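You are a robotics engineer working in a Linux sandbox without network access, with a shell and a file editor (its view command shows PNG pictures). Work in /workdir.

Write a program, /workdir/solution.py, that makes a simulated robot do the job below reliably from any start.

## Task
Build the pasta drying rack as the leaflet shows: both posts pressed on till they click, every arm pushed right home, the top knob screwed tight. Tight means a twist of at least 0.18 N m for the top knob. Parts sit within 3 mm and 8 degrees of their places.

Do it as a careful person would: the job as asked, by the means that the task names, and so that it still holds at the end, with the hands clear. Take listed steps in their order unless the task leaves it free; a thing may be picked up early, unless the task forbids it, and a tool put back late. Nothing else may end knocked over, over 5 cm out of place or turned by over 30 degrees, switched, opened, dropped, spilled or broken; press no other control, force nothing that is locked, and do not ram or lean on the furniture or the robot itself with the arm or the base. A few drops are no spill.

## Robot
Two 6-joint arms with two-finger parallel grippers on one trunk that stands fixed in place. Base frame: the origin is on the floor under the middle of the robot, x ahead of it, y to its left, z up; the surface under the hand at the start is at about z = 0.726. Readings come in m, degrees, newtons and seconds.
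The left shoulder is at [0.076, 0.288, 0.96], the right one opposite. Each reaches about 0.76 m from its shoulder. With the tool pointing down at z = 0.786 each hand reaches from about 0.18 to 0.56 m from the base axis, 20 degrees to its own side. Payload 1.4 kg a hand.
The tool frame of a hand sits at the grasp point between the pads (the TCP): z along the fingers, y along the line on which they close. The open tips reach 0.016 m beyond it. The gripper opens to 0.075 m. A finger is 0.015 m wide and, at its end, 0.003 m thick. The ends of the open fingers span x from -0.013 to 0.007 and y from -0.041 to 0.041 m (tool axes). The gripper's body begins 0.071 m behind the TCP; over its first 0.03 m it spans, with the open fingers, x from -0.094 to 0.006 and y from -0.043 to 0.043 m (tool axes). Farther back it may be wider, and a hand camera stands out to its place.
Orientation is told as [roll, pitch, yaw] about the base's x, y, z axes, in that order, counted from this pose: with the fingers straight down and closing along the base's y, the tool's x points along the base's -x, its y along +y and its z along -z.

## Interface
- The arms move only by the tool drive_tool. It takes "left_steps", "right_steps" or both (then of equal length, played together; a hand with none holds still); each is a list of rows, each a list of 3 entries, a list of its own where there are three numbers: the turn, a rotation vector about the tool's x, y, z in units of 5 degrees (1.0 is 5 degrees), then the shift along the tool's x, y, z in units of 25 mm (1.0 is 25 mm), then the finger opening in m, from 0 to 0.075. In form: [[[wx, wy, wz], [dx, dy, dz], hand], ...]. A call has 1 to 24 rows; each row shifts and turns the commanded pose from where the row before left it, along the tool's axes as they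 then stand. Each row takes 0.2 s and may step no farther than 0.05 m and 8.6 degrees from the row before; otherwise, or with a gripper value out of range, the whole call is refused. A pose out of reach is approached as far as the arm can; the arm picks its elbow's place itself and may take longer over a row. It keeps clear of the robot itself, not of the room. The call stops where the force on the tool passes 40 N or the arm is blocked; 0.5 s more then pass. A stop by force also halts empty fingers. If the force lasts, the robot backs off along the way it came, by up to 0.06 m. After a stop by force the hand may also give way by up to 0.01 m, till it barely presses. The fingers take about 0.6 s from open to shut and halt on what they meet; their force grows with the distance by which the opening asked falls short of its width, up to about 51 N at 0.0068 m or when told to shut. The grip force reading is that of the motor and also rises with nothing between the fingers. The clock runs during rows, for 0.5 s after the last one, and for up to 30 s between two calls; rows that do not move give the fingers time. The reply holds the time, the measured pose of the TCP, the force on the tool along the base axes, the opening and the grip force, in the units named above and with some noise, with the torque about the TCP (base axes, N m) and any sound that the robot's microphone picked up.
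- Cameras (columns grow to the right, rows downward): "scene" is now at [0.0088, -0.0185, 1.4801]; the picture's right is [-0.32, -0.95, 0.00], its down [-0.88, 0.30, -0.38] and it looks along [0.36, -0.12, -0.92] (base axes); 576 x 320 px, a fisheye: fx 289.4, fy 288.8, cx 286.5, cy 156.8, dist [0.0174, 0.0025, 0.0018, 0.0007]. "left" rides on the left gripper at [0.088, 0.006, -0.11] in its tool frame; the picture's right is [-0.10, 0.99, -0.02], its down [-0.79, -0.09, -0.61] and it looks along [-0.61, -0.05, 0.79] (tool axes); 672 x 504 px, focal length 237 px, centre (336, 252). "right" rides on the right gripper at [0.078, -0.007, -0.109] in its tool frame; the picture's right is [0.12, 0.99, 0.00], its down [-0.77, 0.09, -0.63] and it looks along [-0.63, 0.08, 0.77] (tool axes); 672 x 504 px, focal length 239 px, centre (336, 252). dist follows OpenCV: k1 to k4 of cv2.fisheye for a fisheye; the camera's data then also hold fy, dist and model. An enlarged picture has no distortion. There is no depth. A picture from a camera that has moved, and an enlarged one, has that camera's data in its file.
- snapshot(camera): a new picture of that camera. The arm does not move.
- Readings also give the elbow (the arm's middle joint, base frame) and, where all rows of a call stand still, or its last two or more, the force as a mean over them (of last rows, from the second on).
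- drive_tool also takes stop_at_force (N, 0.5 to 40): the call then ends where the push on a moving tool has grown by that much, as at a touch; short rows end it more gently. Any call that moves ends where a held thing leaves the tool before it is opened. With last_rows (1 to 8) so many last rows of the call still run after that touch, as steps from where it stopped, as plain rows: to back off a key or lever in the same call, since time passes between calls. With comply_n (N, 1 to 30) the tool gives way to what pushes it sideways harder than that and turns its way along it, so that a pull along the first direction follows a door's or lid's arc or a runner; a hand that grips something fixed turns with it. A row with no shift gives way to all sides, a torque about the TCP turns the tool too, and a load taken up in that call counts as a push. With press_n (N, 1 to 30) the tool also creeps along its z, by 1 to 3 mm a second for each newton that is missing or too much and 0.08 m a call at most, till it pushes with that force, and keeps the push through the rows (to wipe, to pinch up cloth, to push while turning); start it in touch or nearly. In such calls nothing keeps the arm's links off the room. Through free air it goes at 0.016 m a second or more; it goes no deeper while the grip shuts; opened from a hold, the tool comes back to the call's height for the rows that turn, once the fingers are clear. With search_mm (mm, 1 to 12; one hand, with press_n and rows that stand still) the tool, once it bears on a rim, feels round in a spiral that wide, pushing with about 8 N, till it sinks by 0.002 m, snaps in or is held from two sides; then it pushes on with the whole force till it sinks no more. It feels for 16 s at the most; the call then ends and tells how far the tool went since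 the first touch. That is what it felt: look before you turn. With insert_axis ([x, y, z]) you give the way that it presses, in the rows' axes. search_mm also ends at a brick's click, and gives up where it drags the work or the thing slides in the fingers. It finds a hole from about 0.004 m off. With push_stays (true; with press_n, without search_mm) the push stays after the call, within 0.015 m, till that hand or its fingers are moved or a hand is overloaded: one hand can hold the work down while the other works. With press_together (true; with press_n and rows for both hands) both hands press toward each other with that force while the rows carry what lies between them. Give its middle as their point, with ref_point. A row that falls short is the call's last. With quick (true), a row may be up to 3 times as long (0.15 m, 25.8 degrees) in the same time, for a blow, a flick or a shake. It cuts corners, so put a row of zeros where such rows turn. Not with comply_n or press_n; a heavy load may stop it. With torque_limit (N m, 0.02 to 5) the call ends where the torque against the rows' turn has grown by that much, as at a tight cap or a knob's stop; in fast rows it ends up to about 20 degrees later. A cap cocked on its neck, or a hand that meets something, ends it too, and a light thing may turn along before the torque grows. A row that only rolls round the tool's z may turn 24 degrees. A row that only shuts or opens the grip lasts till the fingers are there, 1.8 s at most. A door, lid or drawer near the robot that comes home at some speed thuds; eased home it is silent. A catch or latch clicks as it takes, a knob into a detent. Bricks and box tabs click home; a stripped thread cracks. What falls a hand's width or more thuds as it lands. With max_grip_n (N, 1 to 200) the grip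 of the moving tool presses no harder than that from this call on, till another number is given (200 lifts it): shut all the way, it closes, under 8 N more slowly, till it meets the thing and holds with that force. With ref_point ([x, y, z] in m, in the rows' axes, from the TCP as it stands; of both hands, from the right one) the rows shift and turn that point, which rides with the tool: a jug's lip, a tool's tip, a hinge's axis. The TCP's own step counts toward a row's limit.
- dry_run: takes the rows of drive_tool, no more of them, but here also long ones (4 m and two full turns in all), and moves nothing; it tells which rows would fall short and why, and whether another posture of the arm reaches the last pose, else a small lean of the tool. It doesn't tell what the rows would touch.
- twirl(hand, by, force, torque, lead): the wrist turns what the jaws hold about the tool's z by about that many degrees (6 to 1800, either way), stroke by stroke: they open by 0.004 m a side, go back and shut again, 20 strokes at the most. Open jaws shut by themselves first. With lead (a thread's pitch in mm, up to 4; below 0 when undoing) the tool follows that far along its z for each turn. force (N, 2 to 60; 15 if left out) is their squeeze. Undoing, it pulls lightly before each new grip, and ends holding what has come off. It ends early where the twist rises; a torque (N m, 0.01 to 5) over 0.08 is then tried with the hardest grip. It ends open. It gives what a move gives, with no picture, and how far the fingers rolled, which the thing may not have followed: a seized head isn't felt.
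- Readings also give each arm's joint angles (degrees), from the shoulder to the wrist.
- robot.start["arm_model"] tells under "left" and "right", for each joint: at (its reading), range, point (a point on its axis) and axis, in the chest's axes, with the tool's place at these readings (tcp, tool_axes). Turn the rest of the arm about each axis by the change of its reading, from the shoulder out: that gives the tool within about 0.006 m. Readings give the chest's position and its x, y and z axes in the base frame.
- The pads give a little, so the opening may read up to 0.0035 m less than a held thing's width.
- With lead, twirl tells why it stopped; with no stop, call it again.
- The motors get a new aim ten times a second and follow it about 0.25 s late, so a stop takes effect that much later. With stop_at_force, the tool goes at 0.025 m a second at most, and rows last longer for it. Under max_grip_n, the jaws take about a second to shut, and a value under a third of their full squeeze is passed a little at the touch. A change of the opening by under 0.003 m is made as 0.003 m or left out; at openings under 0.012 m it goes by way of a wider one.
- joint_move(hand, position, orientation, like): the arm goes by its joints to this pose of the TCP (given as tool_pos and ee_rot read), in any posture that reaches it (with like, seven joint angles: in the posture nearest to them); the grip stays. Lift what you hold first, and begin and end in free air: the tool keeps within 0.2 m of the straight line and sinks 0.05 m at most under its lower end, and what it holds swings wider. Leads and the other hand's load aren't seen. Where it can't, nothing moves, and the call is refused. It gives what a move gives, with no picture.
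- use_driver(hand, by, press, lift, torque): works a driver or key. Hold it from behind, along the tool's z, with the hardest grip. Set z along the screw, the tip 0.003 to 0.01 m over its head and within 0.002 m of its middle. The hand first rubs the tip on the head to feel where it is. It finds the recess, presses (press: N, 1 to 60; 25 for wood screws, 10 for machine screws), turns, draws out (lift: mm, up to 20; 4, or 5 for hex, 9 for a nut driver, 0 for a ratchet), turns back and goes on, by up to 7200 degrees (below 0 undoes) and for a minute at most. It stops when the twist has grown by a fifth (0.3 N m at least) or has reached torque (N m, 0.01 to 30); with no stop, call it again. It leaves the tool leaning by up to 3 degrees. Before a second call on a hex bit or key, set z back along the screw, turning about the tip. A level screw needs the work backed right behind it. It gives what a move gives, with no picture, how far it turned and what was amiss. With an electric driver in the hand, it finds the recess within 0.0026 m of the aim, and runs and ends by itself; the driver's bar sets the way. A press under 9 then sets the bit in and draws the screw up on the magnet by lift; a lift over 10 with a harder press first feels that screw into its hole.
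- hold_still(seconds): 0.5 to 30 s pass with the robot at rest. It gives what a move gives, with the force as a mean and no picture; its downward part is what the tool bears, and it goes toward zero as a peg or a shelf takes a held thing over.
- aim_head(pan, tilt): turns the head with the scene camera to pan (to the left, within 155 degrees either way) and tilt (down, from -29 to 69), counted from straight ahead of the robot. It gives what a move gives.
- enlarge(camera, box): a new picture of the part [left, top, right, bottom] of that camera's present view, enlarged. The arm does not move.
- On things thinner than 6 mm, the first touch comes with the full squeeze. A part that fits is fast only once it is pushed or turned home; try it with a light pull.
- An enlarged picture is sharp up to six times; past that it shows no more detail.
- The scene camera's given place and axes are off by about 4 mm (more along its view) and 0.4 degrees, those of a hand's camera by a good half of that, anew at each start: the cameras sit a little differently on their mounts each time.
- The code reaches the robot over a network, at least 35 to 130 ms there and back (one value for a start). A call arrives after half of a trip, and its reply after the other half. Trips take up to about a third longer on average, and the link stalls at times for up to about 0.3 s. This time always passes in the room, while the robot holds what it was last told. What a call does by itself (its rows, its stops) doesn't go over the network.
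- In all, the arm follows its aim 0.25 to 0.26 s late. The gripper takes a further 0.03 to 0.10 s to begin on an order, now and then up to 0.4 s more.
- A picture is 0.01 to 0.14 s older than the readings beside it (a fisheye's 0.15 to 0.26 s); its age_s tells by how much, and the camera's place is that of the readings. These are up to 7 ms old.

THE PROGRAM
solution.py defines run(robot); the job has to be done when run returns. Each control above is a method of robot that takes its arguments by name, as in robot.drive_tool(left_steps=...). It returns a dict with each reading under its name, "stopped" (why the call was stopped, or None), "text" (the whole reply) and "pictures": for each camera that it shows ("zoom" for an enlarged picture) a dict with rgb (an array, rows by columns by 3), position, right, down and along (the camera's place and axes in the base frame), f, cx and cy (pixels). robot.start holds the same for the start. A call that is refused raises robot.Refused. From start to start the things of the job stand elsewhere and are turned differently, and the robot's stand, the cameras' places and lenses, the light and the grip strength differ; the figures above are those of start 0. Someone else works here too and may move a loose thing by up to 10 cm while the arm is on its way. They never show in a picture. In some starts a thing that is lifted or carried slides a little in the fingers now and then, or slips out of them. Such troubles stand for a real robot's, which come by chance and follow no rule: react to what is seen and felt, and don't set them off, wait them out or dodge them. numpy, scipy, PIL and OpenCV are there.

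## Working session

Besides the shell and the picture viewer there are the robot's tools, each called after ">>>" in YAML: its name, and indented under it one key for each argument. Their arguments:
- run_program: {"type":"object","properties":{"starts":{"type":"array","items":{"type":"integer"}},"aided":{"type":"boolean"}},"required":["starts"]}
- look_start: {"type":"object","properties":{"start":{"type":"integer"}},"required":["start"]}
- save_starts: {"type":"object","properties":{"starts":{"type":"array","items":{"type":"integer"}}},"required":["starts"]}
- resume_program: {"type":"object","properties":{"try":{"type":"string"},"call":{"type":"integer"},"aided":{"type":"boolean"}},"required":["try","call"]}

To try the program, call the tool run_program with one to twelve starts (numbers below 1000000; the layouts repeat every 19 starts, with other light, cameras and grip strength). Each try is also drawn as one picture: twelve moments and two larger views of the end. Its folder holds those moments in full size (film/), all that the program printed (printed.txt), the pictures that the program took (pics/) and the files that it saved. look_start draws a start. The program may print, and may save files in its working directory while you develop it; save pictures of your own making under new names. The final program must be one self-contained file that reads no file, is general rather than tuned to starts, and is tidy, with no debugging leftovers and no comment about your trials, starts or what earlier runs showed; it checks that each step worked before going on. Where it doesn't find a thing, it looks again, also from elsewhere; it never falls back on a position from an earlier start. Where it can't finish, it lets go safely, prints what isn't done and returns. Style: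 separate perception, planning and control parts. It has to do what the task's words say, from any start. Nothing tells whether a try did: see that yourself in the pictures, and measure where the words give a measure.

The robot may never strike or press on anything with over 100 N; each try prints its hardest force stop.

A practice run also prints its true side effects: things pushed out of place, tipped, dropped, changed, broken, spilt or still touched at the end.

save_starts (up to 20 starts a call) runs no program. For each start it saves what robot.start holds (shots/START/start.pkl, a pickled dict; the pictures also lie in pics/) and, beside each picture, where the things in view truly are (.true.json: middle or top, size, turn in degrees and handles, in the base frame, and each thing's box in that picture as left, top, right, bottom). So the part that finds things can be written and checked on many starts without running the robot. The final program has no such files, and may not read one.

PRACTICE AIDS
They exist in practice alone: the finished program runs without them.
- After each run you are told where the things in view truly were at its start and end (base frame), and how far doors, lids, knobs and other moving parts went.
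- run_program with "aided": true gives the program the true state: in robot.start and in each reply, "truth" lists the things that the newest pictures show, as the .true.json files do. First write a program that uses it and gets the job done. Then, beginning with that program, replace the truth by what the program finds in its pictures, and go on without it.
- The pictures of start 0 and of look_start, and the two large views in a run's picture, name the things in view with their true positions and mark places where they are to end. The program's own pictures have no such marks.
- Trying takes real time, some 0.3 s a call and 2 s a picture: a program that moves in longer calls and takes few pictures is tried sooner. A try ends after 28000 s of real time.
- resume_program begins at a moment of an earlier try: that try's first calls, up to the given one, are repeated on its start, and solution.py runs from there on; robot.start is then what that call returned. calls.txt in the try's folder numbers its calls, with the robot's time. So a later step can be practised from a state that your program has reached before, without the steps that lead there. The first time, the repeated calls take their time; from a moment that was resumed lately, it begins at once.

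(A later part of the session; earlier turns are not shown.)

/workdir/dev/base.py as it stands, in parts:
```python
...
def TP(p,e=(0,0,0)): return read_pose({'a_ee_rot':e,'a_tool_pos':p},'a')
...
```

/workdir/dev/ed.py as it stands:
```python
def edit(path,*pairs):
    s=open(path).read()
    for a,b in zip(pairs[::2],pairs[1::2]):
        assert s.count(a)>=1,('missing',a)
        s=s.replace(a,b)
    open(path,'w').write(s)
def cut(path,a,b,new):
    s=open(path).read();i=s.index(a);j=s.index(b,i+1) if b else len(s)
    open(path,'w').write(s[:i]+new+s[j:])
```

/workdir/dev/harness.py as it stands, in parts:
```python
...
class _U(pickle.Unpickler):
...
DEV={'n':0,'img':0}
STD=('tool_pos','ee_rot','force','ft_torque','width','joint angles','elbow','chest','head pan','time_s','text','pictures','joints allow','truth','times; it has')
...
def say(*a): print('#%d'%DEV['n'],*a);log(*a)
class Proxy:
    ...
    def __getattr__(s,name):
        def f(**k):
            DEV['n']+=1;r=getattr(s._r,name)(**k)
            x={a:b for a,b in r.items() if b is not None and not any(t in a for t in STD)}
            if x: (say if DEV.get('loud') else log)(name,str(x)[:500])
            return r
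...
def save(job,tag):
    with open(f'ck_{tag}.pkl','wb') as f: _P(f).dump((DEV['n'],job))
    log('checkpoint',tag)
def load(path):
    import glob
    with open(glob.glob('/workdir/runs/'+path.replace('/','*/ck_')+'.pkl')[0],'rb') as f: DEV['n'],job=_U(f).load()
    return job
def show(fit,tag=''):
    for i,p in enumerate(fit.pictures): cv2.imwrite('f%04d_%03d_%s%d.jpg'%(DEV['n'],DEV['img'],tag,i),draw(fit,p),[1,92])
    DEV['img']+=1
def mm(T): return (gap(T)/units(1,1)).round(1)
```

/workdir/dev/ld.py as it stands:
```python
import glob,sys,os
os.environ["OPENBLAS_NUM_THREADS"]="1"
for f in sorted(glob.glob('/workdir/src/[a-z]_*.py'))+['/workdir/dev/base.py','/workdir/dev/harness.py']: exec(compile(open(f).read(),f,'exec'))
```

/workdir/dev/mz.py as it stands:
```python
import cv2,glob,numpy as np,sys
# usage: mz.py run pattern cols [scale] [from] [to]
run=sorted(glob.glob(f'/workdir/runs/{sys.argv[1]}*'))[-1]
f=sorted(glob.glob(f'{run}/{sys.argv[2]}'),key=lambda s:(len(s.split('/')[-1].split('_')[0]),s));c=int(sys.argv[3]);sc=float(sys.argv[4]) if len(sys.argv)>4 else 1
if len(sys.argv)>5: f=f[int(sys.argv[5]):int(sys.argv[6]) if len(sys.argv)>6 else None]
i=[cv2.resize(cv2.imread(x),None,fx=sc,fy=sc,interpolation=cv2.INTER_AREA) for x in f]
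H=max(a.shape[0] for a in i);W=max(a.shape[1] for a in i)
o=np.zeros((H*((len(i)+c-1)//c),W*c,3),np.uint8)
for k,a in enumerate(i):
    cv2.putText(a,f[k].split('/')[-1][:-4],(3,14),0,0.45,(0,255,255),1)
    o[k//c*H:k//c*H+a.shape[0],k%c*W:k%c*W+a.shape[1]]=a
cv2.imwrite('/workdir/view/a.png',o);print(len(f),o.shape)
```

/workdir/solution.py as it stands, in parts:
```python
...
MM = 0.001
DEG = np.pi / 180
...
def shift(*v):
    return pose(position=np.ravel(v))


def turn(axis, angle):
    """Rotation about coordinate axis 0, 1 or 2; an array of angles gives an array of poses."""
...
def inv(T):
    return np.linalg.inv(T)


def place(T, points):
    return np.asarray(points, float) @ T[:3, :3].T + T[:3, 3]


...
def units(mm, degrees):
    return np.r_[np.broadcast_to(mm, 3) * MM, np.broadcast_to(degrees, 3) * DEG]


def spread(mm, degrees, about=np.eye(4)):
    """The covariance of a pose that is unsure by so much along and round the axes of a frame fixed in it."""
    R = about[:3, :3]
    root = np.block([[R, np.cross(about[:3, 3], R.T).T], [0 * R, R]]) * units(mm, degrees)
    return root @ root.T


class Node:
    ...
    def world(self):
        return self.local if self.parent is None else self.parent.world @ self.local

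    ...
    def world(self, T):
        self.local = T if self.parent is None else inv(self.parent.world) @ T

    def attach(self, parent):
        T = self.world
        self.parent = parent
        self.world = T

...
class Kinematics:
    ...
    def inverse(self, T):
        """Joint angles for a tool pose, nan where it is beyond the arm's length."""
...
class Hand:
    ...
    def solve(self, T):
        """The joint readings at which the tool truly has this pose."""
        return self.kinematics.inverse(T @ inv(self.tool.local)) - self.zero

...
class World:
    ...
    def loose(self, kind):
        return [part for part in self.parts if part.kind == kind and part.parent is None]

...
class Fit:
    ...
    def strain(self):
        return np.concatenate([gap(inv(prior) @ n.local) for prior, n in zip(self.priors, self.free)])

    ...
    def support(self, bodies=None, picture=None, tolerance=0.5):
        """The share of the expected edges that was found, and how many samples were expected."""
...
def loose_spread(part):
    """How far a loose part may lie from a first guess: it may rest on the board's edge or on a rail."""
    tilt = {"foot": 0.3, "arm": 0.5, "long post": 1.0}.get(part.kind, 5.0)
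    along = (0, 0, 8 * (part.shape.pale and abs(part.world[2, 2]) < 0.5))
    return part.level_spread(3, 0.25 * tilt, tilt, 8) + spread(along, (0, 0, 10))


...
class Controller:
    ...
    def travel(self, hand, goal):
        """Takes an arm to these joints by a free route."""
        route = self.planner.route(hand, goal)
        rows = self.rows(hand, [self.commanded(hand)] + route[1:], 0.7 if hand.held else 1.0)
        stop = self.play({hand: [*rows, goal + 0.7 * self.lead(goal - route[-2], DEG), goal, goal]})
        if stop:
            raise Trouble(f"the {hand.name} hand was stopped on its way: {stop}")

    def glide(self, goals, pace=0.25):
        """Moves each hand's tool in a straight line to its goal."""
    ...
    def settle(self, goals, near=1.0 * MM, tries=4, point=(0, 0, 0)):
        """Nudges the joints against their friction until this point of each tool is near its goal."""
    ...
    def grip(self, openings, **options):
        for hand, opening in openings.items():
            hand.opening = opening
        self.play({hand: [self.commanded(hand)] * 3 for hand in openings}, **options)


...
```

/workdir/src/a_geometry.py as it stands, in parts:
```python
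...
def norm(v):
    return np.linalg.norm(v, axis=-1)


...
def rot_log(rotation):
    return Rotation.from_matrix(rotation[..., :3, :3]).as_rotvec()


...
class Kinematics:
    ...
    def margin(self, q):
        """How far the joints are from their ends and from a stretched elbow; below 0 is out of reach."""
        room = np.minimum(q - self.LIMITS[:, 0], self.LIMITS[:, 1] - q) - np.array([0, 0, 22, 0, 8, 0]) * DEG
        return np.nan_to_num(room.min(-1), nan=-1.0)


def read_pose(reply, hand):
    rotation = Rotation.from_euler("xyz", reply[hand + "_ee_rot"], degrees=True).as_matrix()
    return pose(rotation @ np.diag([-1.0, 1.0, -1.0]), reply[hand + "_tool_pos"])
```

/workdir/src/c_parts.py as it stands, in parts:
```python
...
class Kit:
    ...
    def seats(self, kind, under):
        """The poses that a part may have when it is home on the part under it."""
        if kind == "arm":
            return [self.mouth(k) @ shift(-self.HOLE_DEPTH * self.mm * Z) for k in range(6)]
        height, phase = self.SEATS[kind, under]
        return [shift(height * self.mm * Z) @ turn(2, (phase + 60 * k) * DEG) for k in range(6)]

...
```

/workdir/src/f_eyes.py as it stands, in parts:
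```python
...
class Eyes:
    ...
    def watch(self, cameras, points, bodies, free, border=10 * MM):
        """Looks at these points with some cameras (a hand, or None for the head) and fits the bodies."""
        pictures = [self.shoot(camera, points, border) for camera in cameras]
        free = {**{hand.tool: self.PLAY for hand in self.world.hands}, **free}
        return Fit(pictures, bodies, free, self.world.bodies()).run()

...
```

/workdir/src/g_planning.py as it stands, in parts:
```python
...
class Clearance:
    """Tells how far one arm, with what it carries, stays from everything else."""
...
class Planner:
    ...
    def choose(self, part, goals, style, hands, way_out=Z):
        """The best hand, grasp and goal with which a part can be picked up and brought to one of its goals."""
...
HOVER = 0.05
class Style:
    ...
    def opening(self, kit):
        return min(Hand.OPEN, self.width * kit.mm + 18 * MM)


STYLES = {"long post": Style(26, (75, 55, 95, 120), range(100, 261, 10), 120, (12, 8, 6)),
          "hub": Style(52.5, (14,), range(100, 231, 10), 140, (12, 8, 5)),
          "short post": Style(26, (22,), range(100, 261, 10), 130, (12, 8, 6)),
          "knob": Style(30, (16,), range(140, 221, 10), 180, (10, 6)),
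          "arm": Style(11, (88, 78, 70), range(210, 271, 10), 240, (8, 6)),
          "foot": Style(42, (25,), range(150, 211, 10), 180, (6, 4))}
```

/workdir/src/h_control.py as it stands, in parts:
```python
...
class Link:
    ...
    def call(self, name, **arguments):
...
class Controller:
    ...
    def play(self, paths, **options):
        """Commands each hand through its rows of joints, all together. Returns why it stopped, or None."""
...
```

```bash
cd /workdir && cat > dev/steps.py <<'EOF'
def respun(part, grasp, T):
    """The grasp, turned about the part's axis to lie nearest to the tool pose T."""
    M = (inv(part.world) @ T @ inv(grasp))[:3, :3]
    return turn(2, np.arctan2(M[1, 0] - M[0, 1], M[0, 0] + M[1, 1])) @ grasp
def st(h):
    say(h.name[0],'p',(h.tool.world[:3,3]/MM).round(1),'F',h.force,'w %.1f'%(h.width/MM),'cmd-q',((h.kinematics.inverse(h.aim)-h.joints)/DEG).round(1))
def pick(job,hand,part,grasp):
    w,c,e=job.world,job.control,job.eyes
    T=part.world@grasp
    hand.opening=STYLES[part.kind].opening(w.kit)
    c.travel(hand,hand.solve(shift(HOVER*Z)@T))
    fit=e.watch([hand],part.corners,w.parts+[w.board],{part:loose_spread(part)/4},25*MM);show(fit,'hov')
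    say('hover',fit.support([part]),fit.support(),mm(hand.tool.local),(fit.strain()/np.tile(units(1,1),len(fit.free))).round(1))
    if part.kind!='hub': grasp=respun(part,grasp,T)
    T=part.world@grasp
    c.glide({hand:T});c.settle({hand:T});say('miss',mm(inv(T)@hand.tool.world))
    c.grip({hand:0});st(hand)
    part.attach(hand.tool);hand.held=part
    c.glide({hand:shift(HOVER*Z)@T});st(hand)
    fit=e.watch([hand],part.corners,[part],{part:spread(2,3,inv(part.local))});show(fit,'held')
    say('held',fit.support([part]),mm(grasp@part.local))
EOF
cat > dev/mk <<'EOF'
#!/bin/sh
cd /workdir; cat src/[a-z]_*.py dev/base.py dev/harness.py dev/steps.py ${1:-dev/t.py} > solution.py; python -m py_compile solution.py
EOF
cat > dev/t.py <<'EOF'
def run(robot):
    Proxy(robot);job=load('011/cal');w=job.world;DEV['loud']=1
    foot=w.loose('foot')[0];post=w.loose('long post')[0]
    c,(h,G,goal,tb)=job.planner.choose(post,[foot.world@s for s in w.kit.seats('long post','foot')],STYLES['long post'],w.hands)
    pick(job,h,post,G);save(job,'held')
    T=shift(0.03*Z)@goal@inv(post.local)
    job.control.travel(h,h.solve(T));st(h)
    pts=np.r_[post.corners,place(foot.world,[[0,0,0.0]])]
    fit=job.eyes.watch([h,None],pts,[post,foot],{post:spread(1,1,inv(post.local)),foot:loose_spread(foot)/4},30*MM);show(fit,'over')
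    say(fit.support([post]),fit.support([foot]),mm(h.tool.local),mm(inv(foot.world)@post.world))
    save(job,'over')
EOF
dev/mk
```

```text
(no output)
```

>>> resume_program:
  try: "011_start0"
  call: 40

```text
start 0: the program crashed; ended at 95 s after 10 calls; force stops 0; side effects: rack post is still touched; picture: runs/012_start0/film.png
truly, at the start (base frame, m): rack foot middle [0.36, -0.001, 0.751], turned -114.0 degrees; six-sided hub middle [0.606, -0.023, 0.743], turned -156.0 degrees; drying arm middle [0.446, 0.141, 0.749], turned 167.0 degrees; drying arm middle [0.455, 0.178, 0.749], turned 167.0 degrees; drying arm middle [0.464, 0.216, 0.749], turned 167.0 degrees; drying arm middle [0.473, 0.254, 0.749], turned 167.0 degrees; drying arm middle [0.482, 0.292, 0.749], turned 167.0 degrees; drying arm middle [0.491, 0.329, 0.749], turned 167.0 degrees; six-sided hub middle [0.503, -0.329, 0.747], turned -67.0 degrees; drying arm middle [0.377, -0.147, 0.749], turned 167.0 degrees; drying arm middle [0.368, -0.185, 0.749], turned 167.0 degrees; drying arm middle [0.359, -0.222, 0.749], turned 167.0 degrees; drying arm middle [0.35, -0.26, 0.749], turned 167.0 degrees; drying arm middle [0.341, -0.298, 0.749], turned 167.0 degrees; drying arm middle [0.332, -0.336, 0.749], turned 167.0 degrees; long post middle [0.524, -0.03, 0.748], turned 167.0 degrees
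truly, at the end (base frame, m): rack foot middle [0.36, -0.001, 0.751], turned -114.0 degrees; six-sided hub middle [0.606, -0.023, 0.743], turned -156.0 degrees; drying arm middle [0.446, 0.141, 0.749], turned 167.0 degrees; drying arm middle [0.455, 0.178, 0.749], turned 167.0 degrees; drying arm middle [0.464, 0.216, 0.749], turned 167.0 degrees; drying arm middle [0.473, 0.254, 0.749], turned 167.0 degrees; drying arm middle [0.482, 0.292, 0.749], turned 167.0 degrees; drying arm middle [0.491, 0.329, 0.749], turned 167.0 degrees; six-sided hub middle [0.503, -0.329, 0.747], turned -67.0 degrees; drying arm middle [0.377, -0.147, 0.749], turned 167.0 degrees; drying arm middle [0.368, -0.185, 0.749], turned 167.0 degrees; drying arm middle [0.359, -0.222, 0.749], turned 167.0 degrees; drying arm middle [0.35, -0.26, 0.749], turned 167.0 degrees; drying arm middle [0.341, -0.298, 0.749], turned 167.0 degrees; drying arm middle [0.332, -0.336, 0.749], turned 167.0 degrees; long post middle [0.518, -0.027, 0.783], turned 154.0 degrees
#42 hover (np.float64(0.934540834987689), np.float64(209.0)) (np.float64(0.9530596591092599), np.float64(555.7)) [-3.4  0.7 -1.4  0.4 -0.7 -0.1] [-3.4  0.7 -1.4  0.4 -0.7 -0.1 -0.   0.1  0.1  0.  -0.   0.5]
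#47 miss [-0.8 -0.6 -1.4  0.2  0.  -0.1]
#48 l p [518.8 -36.1 756.6] F [ 8.25 -2.54  0.75] w 24.8 cmd-q [ 0.2  0.6 -1.1  0.7  0.2  0.1]
#49 l p [512.3 -32.9 792.1] F [ 4.5 -1.5 -2.2] w 24.8 cmd-q [ 0.2  0.4 -3.8  1.7  0.1 -0.1]
#50 held (np.float64(0.9288988715148131), np.float64(112.0)) [-0.3  0.4 -1.5  0.4 -1.  -0.8]
Traceback (most recent call last):
  File "solution.py", line 1581, in run
    job.control.travel(h,h.solve(T));st(h)
    ~~~~~~~~~~~~~~~~~~^^^^^^^^^^^^^^
  File "solution.py", line 1412, in travel
    route = self.planner.route(hand, goal)
  File "solution.py", line 1229, in route
    raise Trouble(f"the {hand.name} hand can't get there")
<run_path>.Trouble: the left hand can't get there
```

```bash
cd /workdir && ls runs/012_start0 runs/012_start0/pics && tail -12 runs/012_start0/calls.txt | cut -c1-400 && python dev/mz.py 012 'f*.jpg' 2 1
```

```text
runs/012_start0:
calls.txt
ck_held.pkl
dev.txt
f0042_000_hov0.jpg
f0050_001_held0.jpg
film
film.png
pics
printed.txt
solution.py

runs/012_start0/pics:
054_zoom.json
054_zoom.png
064_zoom.json
064_zoom.png
39 72.5 s enlarge
40 77.8 s drive_tool
41 82.6 s drive_tool
42 82.7 s enlarge
43 85.6 s drive_tool
44 87.0 s drive_tool
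45 88.4 s drive_tool
46 89.8 s drive_tool
47 91.2 s drive_tool
48 92.5 s drive_tool
49 95.1 s drive_tool
50 95.2 s enlarge
2 (504, 1344, 3)
```

View /workdir/view/a.png

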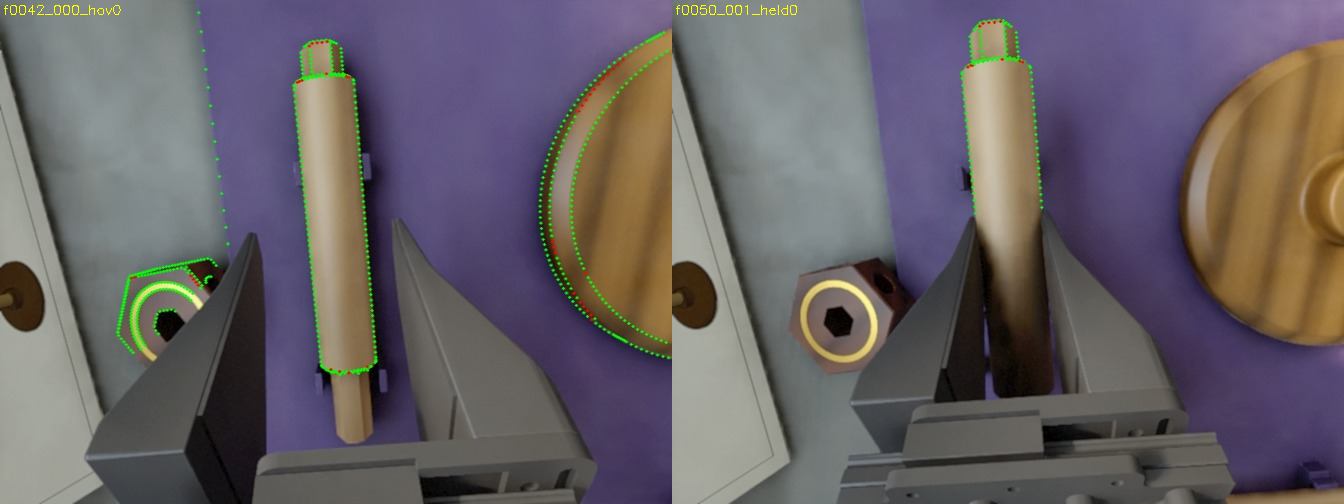

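```bash
cd /workdir && sed -i "s#'/workdir/dev/harness.py'\]#'/workdir/dev/harness.py','/workdir/dev/steps.py']#" dev/ld.py && cat > dev/p1.py <<'EOF'
exec(open('dev/ld.py').read())
job=load('011/cal');w=job.world;foot=w.loose('foot')[0];post=w.loose('long post')[0];t=time.time()
c,(h,G,goal,tb)=job.planner.choose(post,[foot.world@s for s in w.kit.seats('long post','foot')],STYLES['long post'],w.hands)
print(time.time()-t,c,h.name,tb,h.solve(post.world@G)/DEG,h.solve(goal@G)/DEG)
job=load('012/held');w=job.world;h=w.hands[0];post=h.held
print(h.joints/DEG)
for dz in (0,0.03,0.05):
    T=shift(dz*Z)@goal@inv(post.local);q=h.solve(T);print(q/DEG,h.kinematics.margin(q)/DEG,Clearance(w,h)(q),Clearance(w,h,load=np.zeros((0,4)))(q),T[:3])
EOF
python dev/p1.py
```

```text
0.03720688819885254 1.8254479240624044 left [ 75. 120.   6.] [ 24.084  79.439  36.244  57.329  59.751 102.136] [ 61.547  26.511 122.561  -3.184 141.75   50.014]
[ 24.092  76.087  34.799  64.008  58.947 102.117]
[ 60.933  26.894 121.055  -0.44  140.379  51.362] 29.620670926131726 [-0.006] [0.009] [[-0.516 -0.104  0.85   0.35 ]
 [-0.062  0.995  0.084  0.   ]
 [-0.854 -0.01  -0.52   0.832]]
[ 60.933  22.351 119.12    6.038 140.379  51.362] 29.620670926131726 [-0.003] [-0.003] [[-0.516 -0.104  0.85   0.35 ]
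 [-0.062  0.995  0.084  0.   ]
 [-0.854 -0.01  -0.52   0.862]]
[ 60.933  19.682 117.395  10.431 140.379  51.362] 29.620670926131726 [-0.] [-0.] [[-0.516 -0.104  0.85   0.35 ]
 [-0.062  0.995  0.084  0.   ]
 [-0.854 -0.01  -0.52   0.882]]
```

```bash
cd /workdir && python - <<'EOF'
exec(open('dev/ed.py').read())
edit('dev/harness.py',"""            if x: (say""","""            if name=='drive_tool' and DEV.get('job'):
                with open('jl.txt','a') as f:
                    for h in DEV['job'].world.hands:
                        if h.name+'_steps' in k: print(DEV['n'],h.side,int(h.held is not None),*h.kinematics.inverse(h.aim),*h.kinematics.inverse(read_pose(r,h.name)),*r.get(h.name+'_mean force',r[h.name+'_force']),*r[h.name+'_ft_torque'],file=f)
            if x: (say""","DEV['n'],job=_U(f).load()\n","DEV['n'],job=_U(f).load()\n    DEV['job']=job\n")
EOF
cat >> dev/steps.py <<'EOF'
def best_seat(job,hand,goals,way=Z):
    room=Clearance(job.world,hand,load=np.zeros((0,4)));G=inv(hand.held.local)
    def cost(goal):
        q=hand.solve(np.array([shift(t*HOVER*way)@goal@G for t in (0,0.5,1)]))
        return np.exp(-hand.kinematics.margin(q).min()/(12*DEG))+np.exp(-max(room(q).min(),-0.05)/(6*MM))
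    return min(goals,key=cost)
def brief(r,h):
    return {k:v for k,v in r.items() if v is not None and not any(t in k for t in STD)}
EOF
cat > dev/t.py <<'EOF'
def run(robot):
    Proxy(robot);job=load('012/held');w=job.world;DEV['loud']=1;c=job.control
    foot=w.loose('foot')[0];h=w.hands[0];post=h.held
    goal=best_seat(job,h,[foot.world@s for s in w.kit.seats('long post','foot')]);seat=inv(foot.world)@goal
    T=shift(0.03*Z)@goal@inv(post.local)
    c.travel(h,h.solve(T));st(h);say(h.joints/DEG)
    def look():
        pts=np.r_[post.corners,place(foot.world,[[0,0,0.0]])]
        fit=job.eyes.watch([h,None],pts,[post,foot],{post:spread(1,1,inv(post.local)),foot:loose_spread(foot)/4},30*MM);show(fit,'over')
        say('%.2f %.2f'%(fit.support([post])[0],fit.support([foot])[0]),mm(h.tool.local),mm(inv(foot.world@seat)@post.world))
    look()
    for dz in (0.02,0.018):
        T=shift(dz*Z)@foot.world@seat@inv(post.local)
        c.glide({h:T});c.settle({h:T},0.5*MM,point=post.local[:3,3]);st(h);say('pred',mm(inv(foot.world@seat)@post.world));look()
    save(job,'over')
EOF
dev/mk
```

```text
(no output)
```

>>> resume_program:
  try: "012_start0"
  call: 50

```text
start 0: the program ran to its end; ended at 120 s after 18 calls; force stops 0; side effects: rack post is still touched; picture: runs/013_start0/film.png
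truly, at the start (base frame, m): rack foot middle [0.36, -0.001, 0.751], turned -114.0 degrees; six-sided hub middle [0.606, -0.023, 0.743], turned -156.0 degrees; drying arm middle [0.446, 0.141, 0.749], turned 167.0 degrees; drying arm middle [0.455, 0.178, 0.749], turned 167.0 degrees; drying arm middle [0.464, 0.216, 0.749], turned 167.0 degrees; drying arm middle [0.473, 0.254, 0.749], turned 167.0 degrees; drying arm middle [0.482, 0.292, 0.749], turned 167.0 degrees; drying arm middle [0.491, 0.329, 0.749], turned 167.0 degrees; six-sided hub middle [0.503, -0.329, 0.747], turned -67.0 degrees; drying arm middle [0.377, -0.147, 0.749], turned 167.0 degrees; drying arm middle [0.368, -0.185, 0.749], turned 167.0 degrees; drying arm middle [0.359, -0.222, 0.749], turned 167.0 degrees; drying arm middle [0.35, -0.26, 0.749], turned 167.0 degrees; drying arm middle [0.341, -0.298, 0.749], turned 167.0 degrees; drying arm middle [0.332, -0.336, 0.749], turned 167.0 degrees; long post middle [0.524, -0.03, 0.748], turned 167.0 degrees
truly, at the end (base frame, m): rack foot middle [0.36, -0.001, 0.751], turned -114.0 degrees; six-sided hub middle [0.606, -0.023, 0.743], turned -156.0 degrees; drying arm middle [0.446, 0.141, 0.749], turned 167.0 degrees; drying arm middle [0.455, 0.178, 0.749], turned 167.0 degrees; drying arm middle [0.464, 0.216, 0.749], turned 167.0 degrees; drying arm middle [0.473, 0.254, 0.749], turned 167.0 degrees; drying arm middle [0.482, 0.292, 0.749], turned 167.0 degrees; drying arm middle [0.491, 0.329, 0.749], turned 167.0 degrees; six-sided hub middle [0.503, -0.329, 0.747], turned -67.0 degrees; drying arm middle [0.377, -0.147, 0.749], turned 167.0 degrees; drying arm middle [0.368, -0.185, 0.749], turned 167.0 degrees; drying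 arm middle [0.359, -0.222, 0.749], turned 167.0 degrees; drying arm middle [0.35, -0.26, 0.749], turned 167.0 degrees; drying arm middle [0.341, -0.298, 0.749], turned 167.0 degrees; drying arm middle [0.332, -0.336, 0.749], turned 167.0 degrees; long post middle [0.356, -0.003, 0.855], turned -119.0 degrees
#52 l p [363.3  12.1 861.6] F [ 2.1 -0.4  0.5] w 24.5 cmd-q [ 0.4  0.3  0.2 -0.5 -1.5  0.1]
#52 [ 27.13   32.992  98.922  41.054  32.048 -82.959]
#54 0.64 0.92 [-1.1  0.  -2.  -0.   0.4  0.1] [-7.4  0.2 27.1  0.1  1.7  5.3]
#59 l p [360.5  11.9 850.1] F [-0.1  0.6 -0.4] w 24.5 cmd-q [ 0.1 -0.  -0.3 -0.1 -0.6  0.2]
#59 pred [-2.4 -2.6 17.4 -0.4  0.5 -0. ]
#61 0.67 0.92 [-1.6  0.2 -1.7 -0.2  0.5 -0. ] [-1.9 -2.7 17.6 -0.4  1.2  0.5]
#66 l p [360.5  11.3 847.6] F [-0.5 -0.5 -1.1] w 24.5 cmd-q [-0.1  0.1 -0.6  0.4 -0.5 -0. ]
#66 pred [-0.9 -2.3 15.1 -0.2  0.5 -0.1]
#68 0.90 0.91 [-2.5 -0.3 -0.2 -0.3  0.6  0.1] [-1.  -2.3 15.4 -0.1  2.3 -0.3]
```

```bash
cd /workdir && python dev/mz.py 013 'f*.jpg' 2 1 2 6
```

```text
4 (1152, 1344, 3)
```

View /workdir/view/a.png

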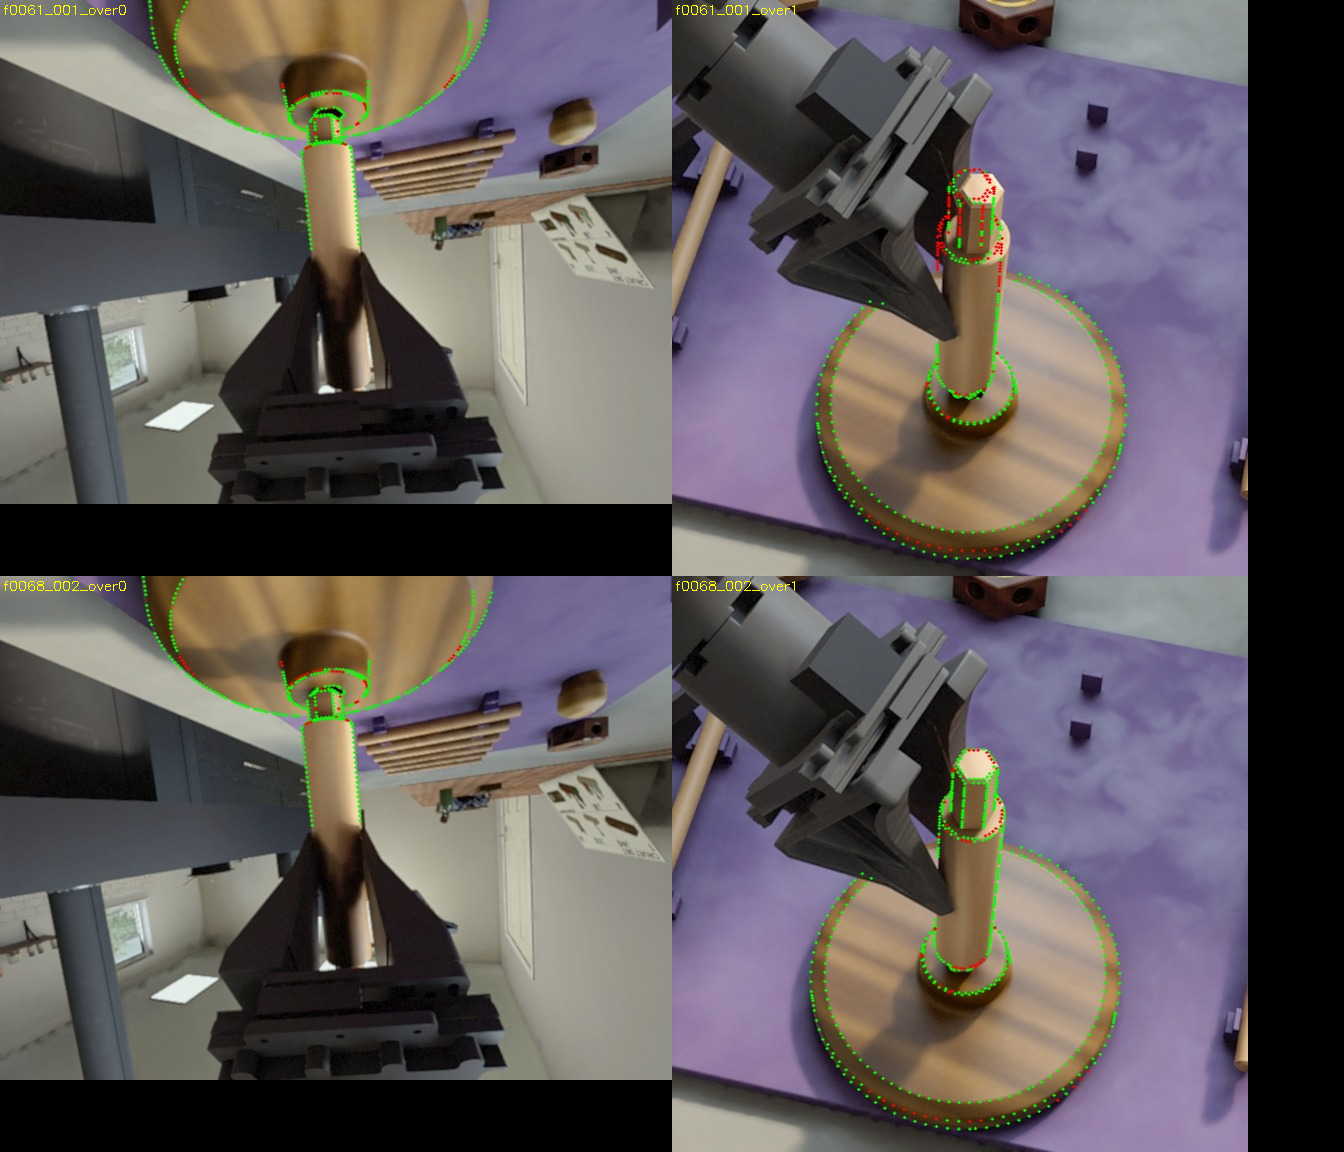

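```bash
cd /workdir && cat > dev/jl.py <<'EOF'
import numpy as np,sys,glob
np.set_printoptions(precision=2,suppress=True,linewidth=190,sign=' ',floatmode='fixed')
d=np.atleast_2d(np.loadtxt(sorted(glob.glob(f'/workdir/runs/{sys.argv[1]}*/jl.txt'))[-1]));D=180/np.pi
a,b=(int(sys.argv[2]),int(sys.argv[3])) if len(sys.argv)>3 else (0,1e9)
prev={}
for r in d:
    q=r[9:15]
    if a<=r[0]<=b: print(int(r[0]),'LR'[int(r[1]<0)],'c-q',(r[3:9]-q)*D,'dq',(q-prev.get(r[1],q))*D,'F',r[15:18],r[18:21])
    prev[r[1]]=q
EOF
python dev/jl.py 013; ls runs
```

```text
51 L c-q [ 0.42 -1.78  0.60 -0.42 -1.54 -1.12] dq [ 0.00  0.00  0.00  0.00  0.00  0.00] F [ 6.40 -1.40 -1.70] [ 0.13 -0.01  0.06]
52 L c-q [ 0.45  0.32  0.18 -0.53 -1.52  0.14] dq [  1.32 -15.35  29.22 -16.21 -10.97 -72.49] F [ 2.10 -0.40  0.50] [ 0.14 -0.02  0.00]
55 L c-q [ 0.23  0.55 -0.77  0.30 -0.93  0.08] dq [-0.06  4.79 -5.61  8.98 -0.96 -9.63] F [-4.70  0.20  0.00] [ 0.05 -0.03  0.00]
56 L c-q [ 0.25  0.38 -0.56 -0.51 -0.86  0.49] dq [-0.02  0.17 -0.22  0.81 -0.07 -0.41] F [-4.30  1.30 -0.70] [ 0.09 -0.02  0.05]
57 L c-q [ 0.23  0.35 -0.42  0.02 -0.74 -0.02] dq [ 0.02  0.04 -0.14 -0.53 -0.12  0.51] F [-0.70  0.00  0.10] [ 0.10 -0.03  0.00]
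58 L c-q [ 0.11  0.28 -0.35 -0.07 -0.74  0.15] dq [ 0.13  0.07 -0.07  0.09 -0.00 -0.17] F [-2.80  1.00  0.00] [ 0.09 -0.04 -0.04]
59 L c-q [ 0.09 -0.03 -0.30 -0.13 -0.55  0.17] dq [ 0.01  0.31 -0.05  0.07 -0.19 -0.01] F [-0.10  0.60 -0.40] [ 0.02  0.01 -0.01]
62 L c-q [-0.10  0.38 -0.72  0.34 -0.89 -0.02] dq [-0.21  0.64 -0.45  0.88 -0.28 -1.59] F [-1.40  0.30 -0.50] [ 0.08 -0.05  0.04]
63 L c-q [-0.07  0.39 -0.33 -0.44 -0.71  0.12] dq [-0.03 -0.01 -0.39  0.78 -0.18 -0.14] F [-4.00 -0.10  0.70] [ 0.05 -0.05  0.04]
64 L c-q [-0.07 -0.13  0.05 -0.13 -0.71 -0.08] dq [-0.00  0.53 -0.38 -0.31 -0.01  0.19] F [-0.10 -0.60  0.10] [ 0.10  0.02  0.02]
65 L c-q [-0.08 -0.16  0.13 -0.05 -0.58  0.40] dq [ 0.02  0.02 -0.08 -0.08 -0.12 -0.48] F [ 3.40 -0.20 -1.00] [ 0.01 -0.02 -0.01]
66 L c-q [-0.10  0.08 -0.61  0.43 -0.50 -0.04] dq [ 0.02 -0.24  0.74 -0.48 -0.08  0.44] F [-0.50 -0.50 -1.10] [ 0.02 -0.04  0.02]
002_start1
003_start1
004_start1
005_start1
006_start1
007_start0
007_start13
007_start15
007_start19
007_start2
007_start20
007_start21
007_start5
007_start9
008_start10
008_start11
008_start12
008_start14
008_start16
008_start17
008_start18
008_start3
008_start4
008_start6
008_start7
008_start8
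009_start1
010_start1
011_start0
012_start0
013_start0
```

```bash
cd /workdir && cat > dev/t.py <<'EOF'
def run(robot):
    Proxy(robot);job=load('013/over');w=job.world;DEV['loud']=1;c=job.control
    foot=w.loose('foot')[0];h=w.hands[0];post=h.held
    seat=min(w.kit.seats('long post','foot'),key=lambda s:norm(rot_log(inv(foot.world@s)@post.world)))
    def look():
        pts=np.r_[post.corners,place(foot.world,[[0,0,0.0]])]
        fit=job.eyes.watch([h,None],pts,[post,foot],{post:spread(1,1,inv(post.local)),foot:loose_spread(foot)/4},30*MM);show(fit,'over')
        say('%.2f %.2f'%(fit.support([post])[0],fit.support([foot])[0]),mm(h.tool.local),mm(inv(foot.world@seat)@post.world))
    still=[[[0,0,0],[0,0,0],0.0]]
    r=job.link.call('drive_tool',left_steps=still*6,press_n=25,search_mm=5,insert_axis=(h.aim[:3,:3].T@-Z).tolist())
    print(r['text']);st(h);say('pred',mm(inv(foot.world@seat)@post.world));look()
    for i in range(2):
        r=job.link.call('drive_tool',left_steps=still*4);st(h)
    r=job.link.call('dry_run',left_steps=still);print(r['text'],r.keys())
    save(job,'in')
EOF
dev/mk
```

```text
(no output)
```

>>> resume_program:
  try: "013_start0"
  call: 68

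```text
start 0: the program ran to its end; ended at 142 s after 6 calls; force stops 0; side effects: rack post is still touched; picture: runs/014_start0/film.png
truly, at the start (base frame, m): rack foot middle [0.36, -0.001, 0.751], turned -114.0 degrees; six-sided hub middle [0.606, -0.023, 0.743], turned -156.0 degrees; drying arm middle [0.446, 0.141, 0.749], turned 167.0 degrees; drying arm middle [0.455, 0.178, 0.749], turned 167.0 degrees; drying arm middle [0.464, 0.216, 0.749], turned 167.0 degrees; drying arm middle [0.473, 0.254, 0.749], turned 167.0 degrees; drying arm middle [0.482, 0.292, 0.749], turned 167.0 degrees; drying arm middle [0.491, 0.329, 0.749], turned 167.0 degrees; six-sided hub middle [0.503, -0.329, 0.747], turned -67.0 degrees; drying arm middle [0.377, -0.147, 0.749], turned 167.0 degrees; drying arm middle [0.368, -0.185, 0.749], turned 167.0 degrees; drying arm middle [0.359, -0.222, 0.749], turned 167.0 degrees; drying arm middle [0.35, -0.26, 0.749], turned 167.0 degrees; drying arm middle [0.341, -0.298, 0.749], turned 167.0 degrees; drying arm middle [0.332, -0.336, 0.749], turned 167.0 degrees; long post middle [0.524, -0.03, 0.748], turned 167.0 degrees
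truly, at the end (base frame, m): rack foot middle [0.358, -0.013, 0.751], turned -114.0 degrees; six-sided hub middle [0.606, -0.023, 0.743], turned -156.0 degrees; drying arm middle [0.446, 0.141, 0.749], turned 167.0 degrees; drying arm middle [0.455, 0.178, 0.749], turned 167.0 degrees; drying arm middle [0.464, 0.216, 0.749], turned 167.0 degrees; drying arm middle [0.473, 0.254, 0.749], turned 167.0 degrees; drying arm middle [0.482, 0.292, 0.749], turned 167.0 degrees; drying arm middle [0.491, 0.329, 0.749], turned 167.0 degrees; six-sided hub middle [0.503, -0.329, 0.747], turned -67.0 degrees; drying arm middle [0.377, -0.147, 0.749], turned 167.0 degrees; drying arm middle [0.368, -0.185, 0.749], turned 167.0 degrees; drying arm middle [0.359, -0.222, 0.749], turned 167.0 degrees; drying arm middle [0.35, -0.26, 0.749], turned 167.0 degrees; drying arm middle [0.341, -0.298, 0.749], turned 167.0 degrees; drying arm middle [0.332, -0.336, 0.749], turned 167.0 degrees; long post middle [0.359, 0.005, 0.855], turned -120.0 degrees
#69 drive_tool {'the left tool went since the first touch': [-0.0026, 0.003, -0.0021]}
time_s: 138.6
left_tool_pos: [0.3661, 0.0131, 0.8457]
left_ee_rot: [19.9, -67.9, -137.1]
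left_force: [-6.0, -2.9, 8.6]
left_mean force: [-0.34, 0.3, 8.51]
left_ft_torque: [-0.29, 0.03, -0.01]
left_width: 0.0248
left_grip_force: 51.4
left_joint angles: [23.6, 40.8, 0.0, 96.9, 48.0, 20.9, -103.9]
left_elbow: [0.2359, 0.2231, 1.1599]
right_tool_pos: [0.2318, -0.457, 0.9807]
right_ee_rot: [0.4, -9.4, -40.3]
right_force: [1.9, -0.3, 0.5]
right_mean force: [1.63, 0.5, 0.89]
right_ft_torque: [0.06, 0.03, -0.07]
right_width: 0.075
right_grip_force: 0.1
right_joint angles: [-42.6, -7.7, 0.0, 110.7, 67.7, 89.2, -2.3]
right_elbow: [0.049, -0.2902, 1.222]
left joints allow a turn about the tool's z of: [10.0, -230.0]
the left tool went since the first touch: [-0.0026, 0.003, -0.0021]
chest position: [-0.0003, -0.0, 0.96]
chest axes: [[1.0, 0.0, 0.0001], [0.0, 1.0, 0.0001], [-0.0001, -0.0001, 1.0]]
head pan, tilt: [0.0, 58.0]
#69 l p [360.6  15.  842. ] F [-0.34  0.3   8.51] w 24.8 cmd-q [ 3.3 -1.5 -5.1  3.7  8.7  9.7]
#69 pred [ 6.5  5.4 12.6  6.5 -6.7 -0.4]
#71 0.87 0.47 [-5.1  2.3 -0.6 -0.3 -0.2  0.3] [ 3.5  5.3 14.8  7.4 -8.3  4.2]
#72 l p [362.3  13.9 844.8] F [-5.78 -3.32  8.99] w 24.8 cmd-q [ 3.4 -1.5 -5.1  3.5  8.7  9.8]
#73 l p [362.4  14.1 845.1] F [-6.26 -3.41  8.97] w 24.8 cmd-q [ 3.4 -1.5 -5.   3.3  8.7  9.9]
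#74 dry_run {'every row is in reach': ''}
every row is in reach dict_keys(['stopped', 'text', 'every row is in reach', 'pictures'])
```

```bash
cd /workdir && cat > dev/t.py <<'EOF'
def run(robot):
    Proxy(robot);job=load('011/cal');w=job.world;c=job.control
    L,R=w.hands;rng=np.random.default_rng(1)
    base={L:L.solve(TP((0.40,0.16,0.93),(0,-35,-90))),R:R.solve(TP((0.40,-0.2,0.86),(0,0,0)))}
    for h in base: c.travel(h,base[h]);say(base[h]/DEG)
    f=np.array([0.33,1.05,0.95,0.65,0.75,0.58])*DEG
    data=[]
    for hold in (1,2,3):
        for a0,a1 in ((1.3,0.5),(1.8,0.6),(2.6,0.8),(4,1)):
            if hold>1 and a0>3: continue
            E={L:[],R:[]}
            for k in range(6):
                tg={h:base[h]+rng.normal(0,0.4,6)*DEG for h in base}
                amp=np.r_[np.linspace(a0,a1,22)*(-1.0)**(np.arange(22)//hold),0,0]
                c.play({h:[tg[h]+a*f for a in amp] for h in base})
                for h in base: E[h].append((h.joints-tg[h])/DEG)
            for h in base: say(hold,a0,h.name[0],'mean',np.mean(E[h],0).round(2),'sd',np.std(E[h],0).round(2))
    for hold in (1,2,4):
        for a in (0.6,0.8,1.0,1.2,1.4,1.7,2.0,2.5):
            for sg in (1,-1):
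                q={h:h.joints for h in base}
                c.play({h:[q[h],q[h]]+[q[h]+sg*a*f]*hold+[q[h]]*3 for h in base})
                data.append([hold,a*sg,*((L.joints-q[L])/DEG),*((R.joints-q[R])/DEG)])
    np.save('pulse.npy',data)
EOF
dev/mk
```

```text
(no output)
```

>>> resume_program:
  try: "011_start0"
  call: 40

```text
start 0: the program crashed; ended at 119 s after 9 calls; force stops 0; side effects: none; picture: runs/015_start0/film.png
truly, at the start (base frame, m): rack foot middle [0.36, -0.001, 0.751], turned -114.0 degrees; six-sided hub middle [0.606, -0.023, 0.743], turned -156.0 degrees; drying arm middle [0.446, 0.141, 0.749], turned 167.0 degrees; drying arm middle [0.455, 0.178, 0.749], turned 167.0 degrees; drying arm middle [0.464, 0.216, 0.749], turned 167.0 degrees; drying arm middle [0.473, 0.254, 0.749], turned 167.0 degrees; drying arm middle [0.482, 0.292, 0.749], turned 167.0 degrees; drying arm middle [0.491, 0.329, 0.749], turned 167.0 degrees; six-sided hub middle [0.503, -0.329, 0.747], turned -67.0 degrees; drying arm middle [0.377, -0.147, 0.749], turned 167.0 degrees; drying arm middle [0.368, -0.185, 0.749], turned 167.0 degrees; drying arm middle [0.359, -0.222, 0.749], turned 167.0 degrees; drying arm middle [0.35, -0.26, 0.749], turned 167.0 degrees; drying arm middle [0.341, -0.298, 0.749], turned 167.0 degrees; drying arm middle [0.332, -0.336, 0.749], turned 167.0 degrees; long post middle [0.524, -0.03, 0.748], turned 167.0 degrees
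truly, at the end (base frame, m): rack foot middle [0.36, -0.001, 0.751], turned -114.0 degrees; six-sided hub middle [0.606, -0.023, 0.743], turned -156.0 degrees; drying arm middle [0.446, 0.141, 0.749], turned 167.0 degrees; drying arm middle [0.455, 0.178, 0.749], turned 167.0 degrees; drying arm middle [0.464, 0.216, 0.749], turned 167.0 degrees; drying arm middle [0.473, 0.254, 0.749], turned 167.0 degrees; drying arm middle [0.482, 0.292, 0.749], turned 167.0 degrees; drying arm middle [0.491, 0.329, 0.749], turned 167.0 degrees; six-sided hub middle [0.503, -0.329, 0.747], turned -67.0 degrees; drying arm middle [0.377, -0.147, 0.749], turned 167.0 degrees; drying arm middle [0.368, -0.185, 0.749], turned 167.0 degrees; drying arm middle [0.359, -0.222, 0.749], turned 167.0 degrees; drying arm middle [0.35, -0.26, 0.749], turned 167.0 degrees; drying arm middle [0.341, -0.298, 0.749], turned 167.0 degrees; drying arm middle [0.332, -0.336, 0.749], turned 167.0 degrees; long post middle [0.524, -0.03, 0.748], turned 167.0 degrees
#41 [ 13.088  15.389  98.91   55.81   54.985 -74.435]
#42 [15.336 32.373 90.703 56.133 91.603 13.458]
#48 1 1.3 l mean [-0.05  0.05  0.32  0.17  0.33 -0.03] sd [0.13 0.41 0.15 0.12 0.28 0.12]
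#48 1 1.3 r mean [-0.03  0.12 -0.33  0.29 -0.1  -0.18] sd [0.21 0.26 0.28 0.2  0.21 0.22]
Traceback (most recent call last):
  File "solution.py", line 1602, in run
    c.play({h:[tg[h]+a*f for a in amp] for h in base})
    ~~~~~~^^^^^^^^^^^^^^^^^^^^^^^^^^^^^^^^^^^^^^^^^^^^
  File "solution.py", line 1376, in play
    reply = self.link.call("drive_tool", **steps, **options)
  File "solution.py", line 1349, in call
    raise Trouble(f"the robot refused {name}: {refusal}") from None
<run_path>.Trouble: the robot refused drive_tool: row 2 steps farther than a row can; nothing moved
```

```bash
cd /workdir && python -c "
import numpy as np
np.set_printoptions(precision=2,suppress=True,linewidth=190,sign=' ',floatmode='fixed')
print(np.load('runs/015_start0/pulse.npy'))"
```

```text
Traceback (most recent call last):
  File "<string>", line 4, in <module>
    print(np.load('runs/015_start0/pulse.npy'))
          ~~~~~~~^^^^^^^^^^^^^^^^^^^^^^^^^^^^^
FileNotFoundError: [Errno 2] No such file or directory: 'runs/015_start0/pulse.npy'
```

```bash
cd /workdir && sed -i 's/f=np.array(\[0.33,1.05,0.95,/f=np.array([0.33,1.05,-0.95,/; s/(4,1))/(3.3,1))/' dev/t.py && dev/mk
```

```text
(no output)
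```

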